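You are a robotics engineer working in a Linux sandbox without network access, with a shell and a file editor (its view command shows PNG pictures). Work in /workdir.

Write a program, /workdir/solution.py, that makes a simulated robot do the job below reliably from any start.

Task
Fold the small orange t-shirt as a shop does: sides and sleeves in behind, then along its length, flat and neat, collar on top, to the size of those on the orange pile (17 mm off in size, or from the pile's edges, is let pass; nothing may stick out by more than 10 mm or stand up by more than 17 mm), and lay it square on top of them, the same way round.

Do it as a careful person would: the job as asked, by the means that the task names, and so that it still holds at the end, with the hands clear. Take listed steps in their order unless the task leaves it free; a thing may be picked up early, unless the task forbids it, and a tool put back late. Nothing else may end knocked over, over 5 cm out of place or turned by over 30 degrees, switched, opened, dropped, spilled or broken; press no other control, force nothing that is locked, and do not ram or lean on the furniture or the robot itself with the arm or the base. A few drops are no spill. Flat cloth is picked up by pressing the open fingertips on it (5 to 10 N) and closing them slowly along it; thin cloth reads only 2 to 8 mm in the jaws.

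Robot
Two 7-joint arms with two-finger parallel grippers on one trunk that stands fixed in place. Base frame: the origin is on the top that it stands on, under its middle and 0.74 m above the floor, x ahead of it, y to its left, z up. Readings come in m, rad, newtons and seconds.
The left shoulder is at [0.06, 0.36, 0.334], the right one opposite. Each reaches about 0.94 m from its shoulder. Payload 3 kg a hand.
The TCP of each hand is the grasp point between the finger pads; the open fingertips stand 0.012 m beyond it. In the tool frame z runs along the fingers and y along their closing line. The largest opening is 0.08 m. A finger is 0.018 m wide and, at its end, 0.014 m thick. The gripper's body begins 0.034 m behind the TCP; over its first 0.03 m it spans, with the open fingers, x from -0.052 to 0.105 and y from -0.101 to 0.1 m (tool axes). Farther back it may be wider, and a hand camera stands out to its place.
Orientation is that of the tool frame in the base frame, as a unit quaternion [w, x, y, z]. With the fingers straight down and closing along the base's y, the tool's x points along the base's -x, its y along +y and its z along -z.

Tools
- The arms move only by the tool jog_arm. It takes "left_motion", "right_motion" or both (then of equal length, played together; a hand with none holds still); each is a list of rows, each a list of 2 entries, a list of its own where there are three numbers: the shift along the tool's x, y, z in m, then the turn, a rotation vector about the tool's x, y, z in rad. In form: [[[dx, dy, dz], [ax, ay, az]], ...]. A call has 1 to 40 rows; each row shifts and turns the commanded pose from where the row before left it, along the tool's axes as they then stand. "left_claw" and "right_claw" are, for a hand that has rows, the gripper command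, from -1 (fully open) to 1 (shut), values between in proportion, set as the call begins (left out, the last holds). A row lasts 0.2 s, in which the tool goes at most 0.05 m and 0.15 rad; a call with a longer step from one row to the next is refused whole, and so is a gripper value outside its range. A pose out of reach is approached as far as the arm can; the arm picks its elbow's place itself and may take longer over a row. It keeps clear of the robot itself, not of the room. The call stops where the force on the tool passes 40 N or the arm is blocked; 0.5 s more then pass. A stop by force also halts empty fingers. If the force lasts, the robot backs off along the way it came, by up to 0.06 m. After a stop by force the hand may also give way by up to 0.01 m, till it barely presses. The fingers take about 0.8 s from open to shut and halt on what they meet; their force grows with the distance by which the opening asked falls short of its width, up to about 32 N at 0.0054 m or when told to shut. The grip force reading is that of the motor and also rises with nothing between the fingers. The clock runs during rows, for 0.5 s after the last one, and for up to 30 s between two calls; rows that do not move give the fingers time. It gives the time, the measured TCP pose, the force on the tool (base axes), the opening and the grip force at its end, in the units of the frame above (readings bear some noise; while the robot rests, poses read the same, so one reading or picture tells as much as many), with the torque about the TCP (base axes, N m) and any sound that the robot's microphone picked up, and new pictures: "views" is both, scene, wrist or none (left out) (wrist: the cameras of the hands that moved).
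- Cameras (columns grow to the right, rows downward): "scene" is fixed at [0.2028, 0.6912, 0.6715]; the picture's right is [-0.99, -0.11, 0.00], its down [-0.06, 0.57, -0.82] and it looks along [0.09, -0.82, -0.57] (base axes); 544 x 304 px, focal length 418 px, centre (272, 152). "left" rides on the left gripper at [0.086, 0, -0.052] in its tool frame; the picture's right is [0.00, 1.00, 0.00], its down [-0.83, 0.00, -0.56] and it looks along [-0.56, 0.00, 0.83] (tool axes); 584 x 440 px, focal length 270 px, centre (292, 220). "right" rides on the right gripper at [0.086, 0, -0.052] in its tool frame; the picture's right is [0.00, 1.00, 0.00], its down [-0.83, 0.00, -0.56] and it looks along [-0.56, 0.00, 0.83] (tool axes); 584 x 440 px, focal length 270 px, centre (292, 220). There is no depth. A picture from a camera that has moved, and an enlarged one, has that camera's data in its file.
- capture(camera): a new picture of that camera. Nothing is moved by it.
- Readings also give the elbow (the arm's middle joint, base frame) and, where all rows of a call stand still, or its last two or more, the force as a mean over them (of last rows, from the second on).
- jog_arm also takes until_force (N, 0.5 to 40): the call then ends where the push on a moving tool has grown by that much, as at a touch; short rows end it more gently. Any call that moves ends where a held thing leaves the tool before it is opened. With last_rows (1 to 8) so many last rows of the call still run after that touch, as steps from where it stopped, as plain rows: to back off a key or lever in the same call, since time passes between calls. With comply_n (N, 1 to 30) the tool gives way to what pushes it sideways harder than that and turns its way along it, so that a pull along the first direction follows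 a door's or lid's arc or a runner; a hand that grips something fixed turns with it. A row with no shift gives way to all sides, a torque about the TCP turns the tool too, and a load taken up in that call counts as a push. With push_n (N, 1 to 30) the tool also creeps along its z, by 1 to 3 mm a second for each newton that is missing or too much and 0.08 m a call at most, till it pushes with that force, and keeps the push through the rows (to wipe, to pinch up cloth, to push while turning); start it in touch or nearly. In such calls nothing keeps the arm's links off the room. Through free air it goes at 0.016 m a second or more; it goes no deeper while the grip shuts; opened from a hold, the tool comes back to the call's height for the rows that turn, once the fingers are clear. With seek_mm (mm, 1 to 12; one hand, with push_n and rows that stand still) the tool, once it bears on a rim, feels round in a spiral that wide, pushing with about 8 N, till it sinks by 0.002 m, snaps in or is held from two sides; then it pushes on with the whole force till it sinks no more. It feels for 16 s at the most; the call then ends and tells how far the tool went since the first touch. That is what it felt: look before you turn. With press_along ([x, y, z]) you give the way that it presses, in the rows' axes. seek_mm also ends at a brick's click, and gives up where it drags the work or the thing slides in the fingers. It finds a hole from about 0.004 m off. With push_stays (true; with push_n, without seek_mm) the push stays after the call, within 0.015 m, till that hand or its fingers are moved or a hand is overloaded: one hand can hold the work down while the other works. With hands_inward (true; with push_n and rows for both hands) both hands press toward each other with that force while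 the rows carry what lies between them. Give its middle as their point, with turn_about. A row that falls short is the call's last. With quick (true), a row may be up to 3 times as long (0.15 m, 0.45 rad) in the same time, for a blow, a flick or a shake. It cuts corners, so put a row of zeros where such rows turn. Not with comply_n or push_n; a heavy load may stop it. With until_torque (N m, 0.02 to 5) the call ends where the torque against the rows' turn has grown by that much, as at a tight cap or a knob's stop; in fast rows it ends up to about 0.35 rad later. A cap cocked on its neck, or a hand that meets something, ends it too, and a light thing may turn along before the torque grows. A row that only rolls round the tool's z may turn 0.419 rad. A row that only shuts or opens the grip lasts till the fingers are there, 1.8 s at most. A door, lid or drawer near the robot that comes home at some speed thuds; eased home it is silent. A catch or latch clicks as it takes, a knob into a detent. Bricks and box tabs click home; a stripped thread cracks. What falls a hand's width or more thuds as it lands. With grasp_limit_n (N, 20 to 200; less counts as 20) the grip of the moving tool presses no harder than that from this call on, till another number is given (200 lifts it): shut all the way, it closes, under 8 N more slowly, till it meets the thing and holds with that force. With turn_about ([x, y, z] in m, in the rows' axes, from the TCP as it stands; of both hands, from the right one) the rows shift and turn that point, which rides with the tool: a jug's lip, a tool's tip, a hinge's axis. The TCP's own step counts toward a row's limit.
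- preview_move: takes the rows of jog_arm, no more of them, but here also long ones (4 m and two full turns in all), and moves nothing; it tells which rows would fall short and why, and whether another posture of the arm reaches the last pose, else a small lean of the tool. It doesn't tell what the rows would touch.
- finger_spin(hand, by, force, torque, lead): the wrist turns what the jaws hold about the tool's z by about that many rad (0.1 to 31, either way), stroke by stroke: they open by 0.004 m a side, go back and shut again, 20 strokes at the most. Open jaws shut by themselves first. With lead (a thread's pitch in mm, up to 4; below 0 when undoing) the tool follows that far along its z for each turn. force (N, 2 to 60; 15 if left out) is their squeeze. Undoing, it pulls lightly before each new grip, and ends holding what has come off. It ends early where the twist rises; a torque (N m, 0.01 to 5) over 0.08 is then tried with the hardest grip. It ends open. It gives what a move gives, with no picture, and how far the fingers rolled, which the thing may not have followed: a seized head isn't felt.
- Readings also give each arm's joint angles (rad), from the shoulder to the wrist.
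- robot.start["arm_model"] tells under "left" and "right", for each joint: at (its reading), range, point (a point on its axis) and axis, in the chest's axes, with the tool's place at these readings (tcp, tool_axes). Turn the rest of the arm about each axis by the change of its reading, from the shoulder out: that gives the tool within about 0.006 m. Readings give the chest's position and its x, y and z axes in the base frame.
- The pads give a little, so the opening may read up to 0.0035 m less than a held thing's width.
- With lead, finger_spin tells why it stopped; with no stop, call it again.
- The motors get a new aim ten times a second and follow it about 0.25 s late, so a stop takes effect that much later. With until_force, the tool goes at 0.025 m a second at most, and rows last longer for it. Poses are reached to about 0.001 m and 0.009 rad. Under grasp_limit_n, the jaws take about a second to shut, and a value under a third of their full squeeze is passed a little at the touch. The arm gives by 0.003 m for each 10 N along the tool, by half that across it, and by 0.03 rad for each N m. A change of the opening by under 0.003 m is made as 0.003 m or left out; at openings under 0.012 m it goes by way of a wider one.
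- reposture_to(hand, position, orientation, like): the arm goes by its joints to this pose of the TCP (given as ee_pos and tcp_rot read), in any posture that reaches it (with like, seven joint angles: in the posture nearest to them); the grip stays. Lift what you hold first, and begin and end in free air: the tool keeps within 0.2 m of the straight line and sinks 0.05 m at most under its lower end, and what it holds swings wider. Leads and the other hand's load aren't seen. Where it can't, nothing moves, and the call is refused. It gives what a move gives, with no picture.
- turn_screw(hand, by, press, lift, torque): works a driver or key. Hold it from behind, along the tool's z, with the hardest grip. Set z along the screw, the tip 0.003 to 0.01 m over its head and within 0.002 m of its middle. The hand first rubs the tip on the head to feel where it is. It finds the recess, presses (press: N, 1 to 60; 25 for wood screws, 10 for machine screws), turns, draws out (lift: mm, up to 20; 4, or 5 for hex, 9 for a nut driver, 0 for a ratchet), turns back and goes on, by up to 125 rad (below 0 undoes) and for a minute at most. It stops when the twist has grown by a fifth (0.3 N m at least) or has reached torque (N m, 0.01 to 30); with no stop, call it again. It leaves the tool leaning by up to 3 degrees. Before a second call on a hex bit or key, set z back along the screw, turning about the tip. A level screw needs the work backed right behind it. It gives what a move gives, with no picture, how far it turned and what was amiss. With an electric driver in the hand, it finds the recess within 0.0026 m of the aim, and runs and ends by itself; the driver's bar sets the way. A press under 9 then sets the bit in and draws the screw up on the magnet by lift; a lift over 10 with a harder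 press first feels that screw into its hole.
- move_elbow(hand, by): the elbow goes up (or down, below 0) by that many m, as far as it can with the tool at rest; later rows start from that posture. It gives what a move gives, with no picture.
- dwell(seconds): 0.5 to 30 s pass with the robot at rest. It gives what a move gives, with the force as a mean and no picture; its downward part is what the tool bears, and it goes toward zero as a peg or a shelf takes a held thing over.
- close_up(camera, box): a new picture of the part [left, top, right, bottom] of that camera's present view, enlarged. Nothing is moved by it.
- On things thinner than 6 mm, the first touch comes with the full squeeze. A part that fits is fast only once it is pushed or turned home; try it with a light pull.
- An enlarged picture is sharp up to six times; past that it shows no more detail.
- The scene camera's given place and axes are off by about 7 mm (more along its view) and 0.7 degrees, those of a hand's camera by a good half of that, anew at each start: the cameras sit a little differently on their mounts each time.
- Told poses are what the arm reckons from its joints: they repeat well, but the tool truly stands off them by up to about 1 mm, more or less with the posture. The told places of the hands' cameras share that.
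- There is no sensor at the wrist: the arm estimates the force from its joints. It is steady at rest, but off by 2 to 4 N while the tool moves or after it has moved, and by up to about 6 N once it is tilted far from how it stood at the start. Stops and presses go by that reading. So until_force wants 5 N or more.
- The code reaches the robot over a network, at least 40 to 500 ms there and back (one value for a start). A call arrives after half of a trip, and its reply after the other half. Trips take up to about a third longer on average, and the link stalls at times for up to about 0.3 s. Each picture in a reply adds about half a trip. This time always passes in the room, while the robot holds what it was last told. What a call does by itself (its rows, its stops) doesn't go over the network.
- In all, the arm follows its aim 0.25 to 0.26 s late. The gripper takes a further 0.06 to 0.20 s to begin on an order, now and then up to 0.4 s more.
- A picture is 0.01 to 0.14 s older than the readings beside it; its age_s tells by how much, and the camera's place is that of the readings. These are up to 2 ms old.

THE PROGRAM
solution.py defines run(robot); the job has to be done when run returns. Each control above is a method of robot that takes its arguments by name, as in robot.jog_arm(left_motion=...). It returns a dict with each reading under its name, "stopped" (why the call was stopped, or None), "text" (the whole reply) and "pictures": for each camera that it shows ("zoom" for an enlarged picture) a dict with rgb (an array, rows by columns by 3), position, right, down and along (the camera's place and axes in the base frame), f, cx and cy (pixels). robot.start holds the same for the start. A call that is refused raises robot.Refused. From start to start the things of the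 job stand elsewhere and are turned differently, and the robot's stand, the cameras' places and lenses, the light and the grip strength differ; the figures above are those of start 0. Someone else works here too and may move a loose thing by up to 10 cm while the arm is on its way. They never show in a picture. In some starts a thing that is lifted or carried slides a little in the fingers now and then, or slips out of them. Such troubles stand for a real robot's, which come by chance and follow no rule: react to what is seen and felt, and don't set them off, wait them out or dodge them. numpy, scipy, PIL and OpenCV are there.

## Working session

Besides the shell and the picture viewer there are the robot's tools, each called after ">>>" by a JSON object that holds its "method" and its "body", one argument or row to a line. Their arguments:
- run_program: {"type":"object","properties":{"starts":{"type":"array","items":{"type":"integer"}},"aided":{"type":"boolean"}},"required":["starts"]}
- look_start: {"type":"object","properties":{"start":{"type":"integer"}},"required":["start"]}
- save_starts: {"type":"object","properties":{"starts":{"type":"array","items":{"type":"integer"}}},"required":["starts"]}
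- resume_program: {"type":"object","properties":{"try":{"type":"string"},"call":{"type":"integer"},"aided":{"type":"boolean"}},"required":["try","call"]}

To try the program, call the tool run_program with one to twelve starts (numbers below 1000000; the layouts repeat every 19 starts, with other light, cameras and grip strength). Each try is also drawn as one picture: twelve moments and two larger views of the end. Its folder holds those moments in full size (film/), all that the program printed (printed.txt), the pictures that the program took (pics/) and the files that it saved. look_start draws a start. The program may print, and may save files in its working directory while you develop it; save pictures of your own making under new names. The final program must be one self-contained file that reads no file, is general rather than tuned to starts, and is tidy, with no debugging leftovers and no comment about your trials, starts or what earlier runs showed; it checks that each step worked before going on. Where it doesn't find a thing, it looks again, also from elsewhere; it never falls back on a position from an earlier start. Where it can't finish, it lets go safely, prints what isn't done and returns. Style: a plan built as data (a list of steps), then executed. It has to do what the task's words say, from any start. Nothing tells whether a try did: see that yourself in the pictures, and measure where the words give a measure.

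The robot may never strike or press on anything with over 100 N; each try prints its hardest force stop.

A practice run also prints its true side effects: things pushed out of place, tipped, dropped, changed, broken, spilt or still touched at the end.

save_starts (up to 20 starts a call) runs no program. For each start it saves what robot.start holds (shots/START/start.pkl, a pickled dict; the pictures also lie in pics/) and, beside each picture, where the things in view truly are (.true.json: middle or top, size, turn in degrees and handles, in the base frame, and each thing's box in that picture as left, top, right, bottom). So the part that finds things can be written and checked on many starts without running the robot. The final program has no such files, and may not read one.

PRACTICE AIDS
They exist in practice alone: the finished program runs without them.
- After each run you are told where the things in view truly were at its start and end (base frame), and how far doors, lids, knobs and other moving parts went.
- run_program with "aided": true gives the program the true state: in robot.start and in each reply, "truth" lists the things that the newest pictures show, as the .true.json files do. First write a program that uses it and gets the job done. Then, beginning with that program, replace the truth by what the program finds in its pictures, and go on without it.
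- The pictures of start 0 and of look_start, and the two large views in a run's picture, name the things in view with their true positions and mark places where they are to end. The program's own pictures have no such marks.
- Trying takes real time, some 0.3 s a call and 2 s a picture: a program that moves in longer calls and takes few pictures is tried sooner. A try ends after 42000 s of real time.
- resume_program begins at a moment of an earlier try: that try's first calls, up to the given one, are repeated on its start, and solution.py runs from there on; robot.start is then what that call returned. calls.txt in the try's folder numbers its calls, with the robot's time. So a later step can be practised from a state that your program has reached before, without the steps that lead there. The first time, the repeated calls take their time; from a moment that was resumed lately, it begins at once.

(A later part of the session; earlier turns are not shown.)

View /tmp/v.png

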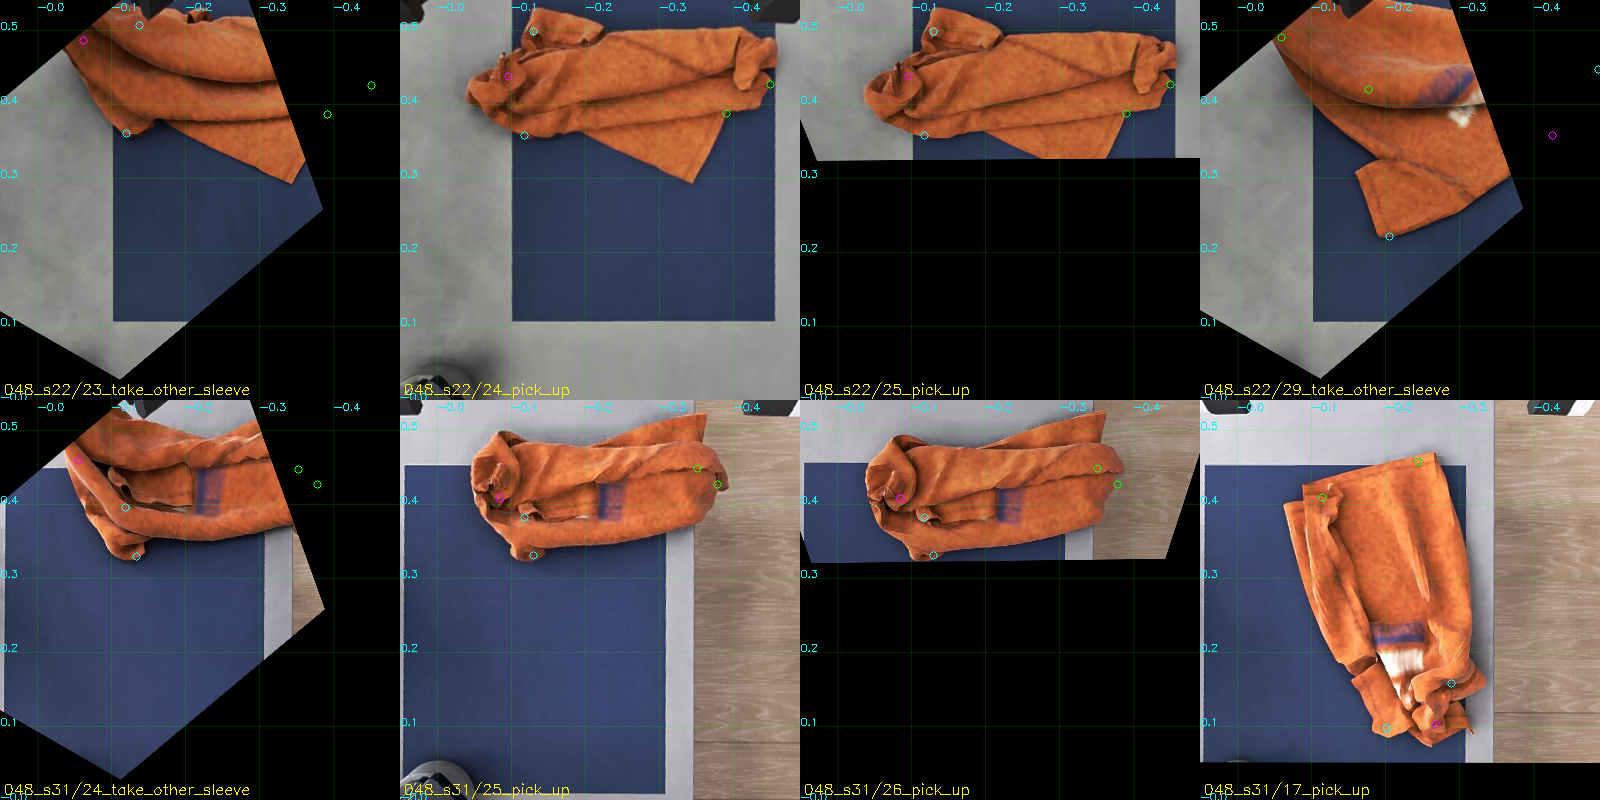

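```bash
cd /workdir; cp -r src /tmp/src_bak_5; for d in runs/047* runs/048*; do echo -n "$d "; grep -A4 "STEP pick_up" $d/log.txt | head -5 | grep -E "pinch|touch" | sed -e 's/array//g; s/  */ /g' | cut -c1-110 | tr '\n' ' '; grep -m1 lowest $d/log.txt; echo; done | grep .; cat dev/mock.py | head -80
```

```text
runs/047_start0  pinch {'r': (([ 0.107, -0.179, 0. ]), -80, 'z0.0190')}  touch 33 ('r', ([ 0.105, -0.18 , 0.017]), 0.0022, [-1.4, 2.2, 6.3]) gap 0.577 
runs/047_start12  pinch {'r': (([ 0.118, -0.194, 0. ]), -74, 'z0.0213')}  touch 33 ('r', ([ 0.118, -0.194, 0.016]), 0.0021, [0.2, -1.4, 8.1]) gap 0.572 
runs/047_start13  pinch {'r': (([ 0.173, -0.234, 0. ]), -80, 'z0.0202')}  touch 27 ('r', ([ 0.171, -0.234, 0.016]), 0.0023, [-1.6, -0.8, 7.0]) gap 0.547 
runs/047_start18  pinch {'r': (([ 0.114, -0.188, 0. ]), -80, 'z0.0213')}  touch 33 ('r', ([ 0.113, -0.188, 0.019]), 0.0, [0.1, -2.6, 6.3]) gap 0.573 
runs/047_start2  pinch {'r': (([ 0.224, -0.24 , 0. ]), -58, 'z0.0197')}  touch 27 ('r', ([ 0.225, -0.242, 0.016]), 0.0022, [-0.5, -3.7, 6.9]) gap 0.510 
runs/047_start3  pinch {'r': (([ 0.256, -0.338, 0. ]), -50, 'z0.0194')}  touch 27 ('r', ([ 0.255, -0.339, 0.016]), 0.0024, [0.1, -1.2, 7.8]) gap 0.556 
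runs/047_start7  pinch {'r': (([ 0.22 , -0.181, 0. ]), -62, 'z0.0198')}  touch 27 ('r', ([ 0.218, -0.181, 0.016]), 0.0021, [0.9, -0.5, 6.2]) gap 0.479 
runs/047_start9  pinch {'r': (([ 0.151, -0.191, 0. ]), -80, 'z0.0212')}  touch 27 ('r', ([ 0.149, -0.19 , 0.015]), 0.0021, [-2.6, -1.9, 7.6]) gap 0.543 
runs/048_start19  pinch {'r': (([ 0.088, -0.175, 0. ]), 71, 'z0.0187')}  touch 33 ('r', ([ 0.087, -0.174, 0.017]), 0.002, [1.0, 1.5, 8.2]) gap 0.590    lowest [-0.041 -0.037 -0.509] -138
runs/048_start20  pinch {'r': (([ 0.101, -0.208, 0. ]), 80, 'z0.0185')}  touch 27 ('r', ([ 0.1 , -0.207, 0.017]), 0.002, [1.3, 0.9, 8.1]) gap 0.594    lowest [-0.019 -0.035 -0.514] -118
runs/048_start21  pinch {'r': (([ 0.225, -0.243, 0. ]), -78, 'z0.0183')}  touch 27 ('r', ([ 0.223, -0.244, 0.016]), 0.002, [-2.7, 0.7, 6.8]) gap 0.513    lowest [-0.005 -0.04  -0.517] -97
runs/048_start22  pinch {'r': (([ 0.259, -0.339, 0. ]), -70, 'z0.0184')}  touch 27 ('r', ([ 0.257, -0.34 , 0.016]), 0.002, [-0.7, 1.3, 7.4]) gap 0.555    lowest [ 0.001 -0.049 -0.514] -89
runs/048_start24  pinch {'r': (([ 0.202, -0.289, 0. ]), 68, 'z0.0193')}  touch 27 ('r', ([ 0.2 , -0.288, 0.015]), 0.0021, [0.9, 0.9, 6.8]) gap 0.559    lowest [-0.02  -0.036 -0.515] -119
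runs/048_start26  pinch {'r': (([ 0.221, -0.184, 0. ]), 99, 'z0.0189')}  touch 27 ('r', ([ 0.221, -0.185, 0.016]), 0.0022, [-2.3, -0.7, 6.8]) gap 0.478    lowest [-0.007 -0.04  -0.517] -100
runs/048_start28  pinch {'r': (([ 0.152, -0.195, 0. ]), 64, 'z0.0182')}  touch 27 ('r', ([ 0.151, -0.194, 0.015]), 0.0025, [-0.4, -0.4, 8.2]) gap 0.543    lowest [-0.028 -0.011 -0.512] -158
runs/048_start31  pinch {'r': (([ 0.107, -0.218, 0. ]), 96, 'z0.0183')}  touch 33 ('r', ([ 0.107, -0.218, 0.017]), 0.0019, [0.2, 1.7, 8.4]) gap 0.593    lowest [-0.007 -0.036 -0.508] -101
runs/048_start32  pinch {'r': (([ 0.174, -0.236, 0. ]), 72, 'z0.0189')}  touch 27 ('r', ([ 0.172, -0.236, 0.015]), 0.0022, [-0.2, -0.7, 9.2]) gap 0.548    lowest [-0.003 -0.04  -0.507] -94
runs/048_start33  pinch {'r': (([ 0.172, -0.108, 0. ]), 78, 'z0.0186')}  touch 27 ('r', ([ 0.173, -0.108, 0.016]), 0.0022, [-1.6, -0.3, 9.4]) gap 0.485    lowest [-0.015 -0.037 -0.515] -112
runs/048_start36  pinch {'r': (([ 0.098, -0.255, 0. ]), 91, 'z0.0196')}  touch 27 ('r', ([ 0.096, -0.255, 0.018]), 0.0, [1.7, 2.6, 7.7]) gap 0.622    lowest [-0.047 -0.03  -0.412] -147
runs/048_start37  pinch {'r': (([ 0.09 , -0.192, 0. ]), 75, 'z0.0184')}  touch 33 ('r', ([ 0.09 , -0.191, 0.017]), 0.0022, [1.0, -0.5, 9.3]) gap 0.596    lowest [-0.032 -0.028 -0.514] -138
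import sys,os,pickle,numpy as np,cv2
from scipy.spatial.transform import Rotation as Rot
G={}; exec(open('/workdir/solution.py').read(),G); globals().update({k:G[k] for k in 'Arm point heading turn UP Frame level HANDS'.split()})
sys.path.insert(0,'/workdir/dev'); from tab import TAB
os.makedirs('/tmp/mock',exist_ok=True); os.chdir('/tmp/mock')
AX=turn(UP,45)
MAT={0:(-0.044,-0.311),1:(-0.005,-0.305),2:(0.099,-0.416),3:(0.106,-0.464),5:(0.109,-0.455),7:(0.055,-0.302),9:(0.058,-0.404),15:(0.107,-0.306),17:(0,-0.417),18:(-0.092,-0.36),11:(0.115,-0.356)}
def segd(a,b,c,d):
    u=np.linspace(0,1,12)[:,None]; return np.linalg.norm((a+u*(b-a))[:,None]-(c+u*(d-c))[None],axis=-1).min()
class Robot:
    class Refused(Exception): pass
    def __init__(s,k):
        s.start=pickle.load(open(f'/workdir/shots/{k}/start.pkl','rb')); s.k=k; s.t=0
        s.arm={h:Arm(s.start['arm_model'][h],np.array(s.start['chest position'])) for h in HANDS}
        s.q={h:np.array(s.start[h+'_joint angles']) for h in HANDS}; s.w={h:0.08 for h in HANDS}; s.pile=Frame(AX.T@level(TAB[k][1]),TAB[k][2]+45); s.worst={}
    def reply(s,stopped=None):
        r=dict(stopped=stopped,text='',time_s=s.t)
        for h in HANDS:
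            p,R,_,_=s.arm[h].forward(s.q[h]); r.update({h+'_joint angles':s.q[h],h+'_ee_pos':p,h+'_tcp_rot':np.roll(Rot.from_matrix(R).as_quat(),1),h+'_grip_width':s.w[h],h+'_wrist_force':[0,0,0]})
        return r
    def check(s):
        L={}; m={}
        for h in HANDS:
            p,R,P,_=s.arm[h].forward(s.q[h]); L[h]=[P[0],P[3],P[4],P[6],p-0.05*R[:,2]]
            m[h[0]+'lim']=np.minimum(s.q[h]-s.arm[h].low,s.arm[h].high-s.q[h]).min()
            m[h[0]+'pole']=min(segd(a,b,point(0,0,0),point(0,0,0.9)) for a,b in zip(L[h],L[h][1:]))-0.1
        m['arms']=min(segd(a,b,c,d) for a,b in zip(L['left'],L['left'][1:]) for c,d in zip(L['right'],L['right'][1:]))-0.14
        for k,v in m.items():
            if v<0.02:
                key=(G['DBG']['step'],k)
                if v<s.worst.get(key,(9,))[0]:
                    h='left' if k[0]=='l' else 'right'; s.worst[key]=(round(float(v),3),G['DBG']['calls'],(AX.T@s.arm[h].forward(s.q[h])[0]).round(2).tolist(),s.q[h].round(2).tolist())
    def jog_arm(s,**a):
        hs=[h for h in HANDS if h+'_motion' in a]; cmd={h:s.arm[h].forward(s.q[h])[:2] for h in hs}; p0=AX.T@s.arm[hs[0]].forward(s.q[hs[0]])[0]
        assert len({len(a[h+'_motion']) for h in hs})==1 and len(a[hs[0]+'_motion'])<=40
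        for i in range(len(a[hs[0]+'_motion']) if a.get('until_force')!=6 else 5):
            for h in hs:
                d,r=a[h+'_motion'][i]; assert np.linalg.norm(d)<=0.05 and np.linalg.norm(r)<=0.15
                p,R=cmd[h]; p=p+R@d; R=R@Rot.from_rotvec(r).as_matrix(); cmd[h]=p,R
                for j in range(4):
                    p1,R1,P,A=s.arm[h].forward(s.q[h]); J=np.vstack([np.cross(A,p1-P).T,A.T]); e=np.r_[p-p1,Rot.from_matrix(R@R1.T).as_rotvec()]
                    s.q[h]=s.q[h]+J.T@np.linalg.solve(J@J.T+1e-5*np.eye(6),e)
            s.check(); s.t+=0.2
        for h in hs:
            if h+'_claw' in a: assert -1<=a[h+'_claw']<=1; s.w[h]=max(0.004,0.04*(1-a[h+'_claw']))
        p1=AX.T@s.arm[hs[0]].forward(s.q[hs[0]])[0]
        if G['DBG']['step'] in('make_room','return_board','fetch_board') and p0[2]<0.02 and p1[2]<0.02 and np.linalg.norm(p1-p0)>0.03:
            d=level(p1-p0); s.pile=Frame(s.pile.origin+d*(1-0.031/np.linalg.norm(d)),s.pile.angle)
        s.t+=0.7; return s.reply('touch' if a.get('until_force')==6 else None)
    def reposture_to(s,hand,position,orientation,like=None):
        if like is None: print('  no IK',G['DBG']['step'],hand,AX.T@position); raise s.Refused('x')
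        q0=s.q[hand]
        for u in np.linspace(0,1,8): s.q[hand]=q0+u*(np.array(like)-q0); s.check()
        s.t+=4; return s.reply()
    def move_elbow(s,hand,by): 
        q=s.arm[hand].posture(*s.arm[hand].forward(s.q[hand])[:2]); print('  elbow',hand,G['DBG']['step'],s.q[hand].round(2),q is None or q.round(2))
        if q is not None: s.q[hand]=q
        return s.reply()
    def capture(s,camera): return s.close_up('left',[0,0,584,440])
    def close_up(s,camera,box):
        p,R,_,_=s.arm[camera].forward(s.q[camera]); z=584/(box[2]-box[0])
        pic=dict(position=p+R@[0.086,0,-0.052],right=R@[0,1,0],down=R@[-0.8265,0,-0.563],along=R@[-0.563,0,0.8265],f=270*z,cx=(292-box[0])*z,cy=(220-box[1])*z,rgb=np.full((int((box[3]-box[1])*z),584,3),150,np.uint8))
        P=G['Picture'](pic,AX)
        def poly(pts,c,f=lambda x:x): cv2.fillPoly(pic['rgb'],[f(np.round(P.pixels(np.array(pts))).astype(np.int32))],c)
        def rect(F,a0,a1,l0,l1,z,c): poly([F.at(a0,l0,z),F.at(a0,l1,z),F.at(a1,l1,z),F.at(a1,l0,z)],c)
        mx,my=MAT[s.k]; F=Frame(point(mx,my),0); O=(215,100,45)
        rect(F,0,0.6,0.042,0.2,0,(150,120,95)); rect(F,0,0.444,-0.354,0,0,(45,60,110))
        rect(s.pile,-0.14,0.14,-0.115,0.115,0.006,(50,50,50)); rect(s.pile,-0.112,0.112,-0.093,0.093,0.032,O); rect(s.pile,-0.064,0.014,-0.05,0.05,0.046,(240,240,240))
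        st=G['DBG']['step']; job=G.get('JOB')
        if st=='see_hanging': pic['rgb'][:]=150
        if st in('pick_up','bring_into_reach','align_cameras'):
            c=AX.T@level(TAB[s.k][0])
            if st=='pick_up' and c[0]<0.185: c=point(0.205,-0.16)
            F=Frame(c,-140); poly([F.at(*x) for x in((0.115,0.045),(0.08,0.045),(0,0.1),(-0.09,0),(0,-0.1),(0.095,-0.047),(0.115,-0.047))],O)
        if st=='take_hem_corner': F=Frame(point(0.43,-0.11),215); poly([F.at(*x) for x in((0,0),(0.15,0.06),(0.35,0),(0.15,-0.06))],O)
        if st=='take_opposite_corner': F=Frame(point(0.19,-0.26),35); poly([F.at(*x) for x in((0,0),(0.15,0.06),(0.3,0),(0.15,-0.06))],O)
        if st=='take_other_sleeve': poly([point(0.24,-0.15),point(0.45,-0.06),point(0.45,-0.35),point(0.3,-0.33)],O)
        if st in('take_fold_line','check_flat'): poly([job.site.at(*x) for x in((0,0.093),(0,-0.15),(0.24,-0.15),(0.225,-0.21),(0.315,-0.25),(0.38,-0.15),(0.425,-0.05),(0.425,0.05),(0.40,0.093))],O)
        if st=='fold_hem_up': rect(job.strip_site,0,0.425,-0.092,0.092,0.01,O)
        if st in('take_fold','turn_packet'): rect(job.packet,0,0.217,-0.092,0.092,0.018,O)
```

```bash
cd /workdir; grep -n "def push_board" -A 22 /tmp/src_bak_4/c_job.py; sed -n 80,120p dev/mock.py; tail -5 runs/048_start32/poses.txt | cut -c1-330; grep -B2 -A3 "STEP fetch_board" runs/048_start32/log.txt | cut -c1-250; tail -3 runs/048_start32/states.txt | cut -c1-600
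```

```text
162:def push_board(job, distance):
163-    """Slide the board with the pile away from the robot, or toward it, by its edge."""
164-    rig, start = job.rig, job.pile.frame
165-    way = np.sign(distance) * start.across
166-    hand = leaning(facing(start.angle + 90), -way, 8)
167-    begin = start.origin - (BOARD_HALF + 0.04) * way + 0.0155 * UP
168-    end = begin + (0.031 + abs(distance)) * way
169-    rig.travel(LEFT, begin + 0.14 * UP, hand)
170-    rig.move({LEFT: [(begin + 0.06 * UP, hand)]})
171-    if rig.move({LEFT: [(begin, None)]}, step=0.005, until_force=12):
172-        rig.shift({LEFT: [0.12 * UP]})
173-        raise Setback("the fingers met something beside the board")
174-    rig.move({LEFT: [(end, None)]}, step=0.012)
175-    rig.shift({LEFT: [-0.02 * way, -0.03 * way + 0.15 * UP]})
176-    job.pile = job.pile._replace(frame=Frame(start.origin + abs(distance) * way, start.angle))
177-    job.pushed += (job.see_pile().frame.origin - start.origin) @ start.across
178-
179-
180-def room_lacking(job):
181-    """How far the board must slide for the hands to clear the pile at the hem."""
182-    frame = job.pile.frame
183-    nearest = min(frame.at(end * job.pile.length / 2, -job.pile.width / 2)[0] for end in (-1, 1))
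184-    return (job.clear_to - nearest) / frame.across[0]
        if st in('take_fold','turn_packet'): rect(job.packet,0,0.217,-0.092,0.092,0.018,O)
        if st=='check_pile':
            s.n=getattr(s,'n',0)+1
            if s.n<3: rect(s.pile,0.02,0.1,-0.115,0.115,0.06,O)
            if s.n==3: G['pat_down'](job,s.pile.at(-0.1,-0.08,0.087))
        if st=='see_hanging':
            H=G['HANGING']; a=[-80,10,100,190][s.k%4]; poly([H,H+point(0.03,-0.05,-0.3),H+0.06*heading(a)-0.51*UP,H+point(-0.03,0.07,-0.3)],O,cv2.convexHull)
        s.t+=0.5; return {**s.reply(),'pictures':{'zoom':pic}}
_i=G['Job'].__init__
def init(self,r): _i(self,r); G['JOB']=self
G['Job'].__init__=init
for k in map(int,sys.argv[1:]):
    if os.path.exists('log.txt'): os.remove('log.txt')
    r=Robot(k); G['run'](r); print(k,'t=%.0f'%r.t); [print('   ',*x) for x in r.worst.items()]; sys.stdout.flush(); os.system('grep PRINT log.txt | grep -v folded | uniq -c | head -5')
130 fetch_board close_up L [ 0.774 -0.288  0.259] [-0.05  0.73 -0.    1.14  0.27  1.56  0.7 ] w 0.08 F [-0.5 -2.6  0.5] R [ 0.03 -0.6   0.3 ] [-0.11 -0.45  0.    2.62  0.    0.98 -0.55] w 0.0794 F [ 0.8  0.3 -0.3]
131 fetch_board reposture_to L [ 0.87  -0.286  0.155] [-0.08  0.87 -0.01  1.2   0.11  1.07  0.66] w 0.08 F [-0.2 -1.8  1.6] R [ 0.03 -0.6   0.3 ] [-0.11 -0.45  0.    2.62  0.    0.98 -0.55] w 0.0794 F [ 1.3  0.9 -0.6]
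132 fetch_board jog_arm L [ 0.87  -0.286  0.076] [-0.09  0.96  0.    1.26  0.13  0.87  0.63] w 0.08 F [-1.2 -1.3  1.6] R [ 0.03 -0.6   0.3 ] [-0.11 -0.45  0.    2.62  0.    0.98 -0.55] w 0.0794 F [ 1.4  0.9 -0.4]
133 fetch_board jog_arm L [ 0.869 -0.286  0.015] [-0.09  1.09  0.    1.2   0.13  0.81  0.62] w 0.08 F [-1.7 -1.5  1.3] R [ 0.03 -0.6   0.3 ] [-0.11 -0.45  0.    2.62  0.    0.98 -0.55] w 0.0794 F [ 1.5  1.  -0.4]
134 fetch_board jog_arm L [ 0.838 -0.286  0.016] [-0.06  0.98  0.01  1.42  0.13  0.66  0.62] w 0.0799 F [ 0.8 -0.1 -0.8] R [ 0.03 -0.6   0.3 ] [-0.11 -0.45  0.    2.62  0.    0.98 -0.55] w 0.0794 F [1.3 0.7 0.3]
   pic 18_turn_packet open 0.27 top 0.036 corners [[ 0.152 -0.255  0.011] [ 0.144 -0.324  0.006] [ 0.256 -0.259  0.011] [ 0.238 -0.341  0.01 ] [ 0.163 -0.266  0.002]]
   strip [ 0.361 -0.279  0.   ] 178.5 [0.21  0.185]
STEP fetch_board call 128 t=275 real 2308
   pic 19_fetch_board open 0.27 top 0.033 corners [[ 0.262 -0.336  0.011] [ 0.333 -0.336  0.006] [ 0.26  -0.233  0.011] [ 0.342 -0.245  0.008] [ 0.272 -0.325  0.002]]
   touch 133 ('l', array([ 0.869, -0.286,  0.015]), 0.08, [-1.7, -1.5, 1.3]) gap 0.896
   note 134 jog_arm ['stopped in row 6 (left hand): the force on the tool passed its limit at 57 N (the readings are from after the stop); the commanded pose is now the measured one']
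102 fold_hem_up {'table_edge': -0.45199999999999985, 'clear_to': 0.61, 'site': ('Frame', [0.525230443547526, -0.17035477133888832, 0.0], 171), 'strip_site': ('Frame', [0.47, -0.29000000000000004, 0.0], 180), 'pile': ('Pile', ('Frame', [0.715011715888977, -0.2895622253417969, 0.0], 91.19349241256714), 0.22136862576007843, 0.18366849422454834, None), 'pushed': 0.19301170110702515, 'hang': 0.5067800000000002, 'drawing_yaw': 195.0, 'drawings': 1, 'flat': ('Flat', ('Frame', [0.5225252156515248, -0.1659440822016289, 0.0], np.float64(171.74644215794177)), [0.0028236161176861856, -0.13047936945058894]
119 turn_packet {'table_edge': -0.45199999999999985, 'clear_to': 0.61, 'site': ('Frame', [0.525230443547526, -0.17035477133888832, 0.0], 171), 'strip_site': ('Frame', [0.47, -0.29000000000000004, 0.0], 180), 'pile': ('Pile', ('Frame', [0.715011715888977, -0.2895622253417969, 0.0], 91.19349241256714), 0.22136862576007843, 0.18366849422454834, None), 'pushed': 0.19301170110702515, 'hang': 0.5067800000000002, 'drawing_yaw': 195.0, 'drawings': 1, 'flat': ('Flat', ('Frame', [0.5225252156515248, -0.1659440822016289, 0.0], np.float64(171.74644215794177)), [0.0028236161176861856, -0.13047936945058894]
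128 fetch_board {'table_edge': -0.45199999999999985, 'clear_to': 0.61, 'site': ('Frame', [0.525230443547526, -0.17035477133888832, 0.0], 171), 'strip_site': ('Frame', [0.47, -0.29000000000000004, 0.0], 180), 'pile': ('Pile', ('Frame', [0.715011715888977, -0.2895622253417969, 0.0], 91.19349241256714), 0.22136862576007843, 0.18366849422454834, None), 'pushed': 0.19301170110702515, 'hang': 0.5067800000000002, 'drawing_yaw': 195.0, 'drawings': 1, 'flat': ('Flat', ('Frame', [0.5225252156515248, -0.1659440822016289, 0.0], np.float64(171.74644215794177)), [0.0028236161176861856, -0.13047936945058894]
```

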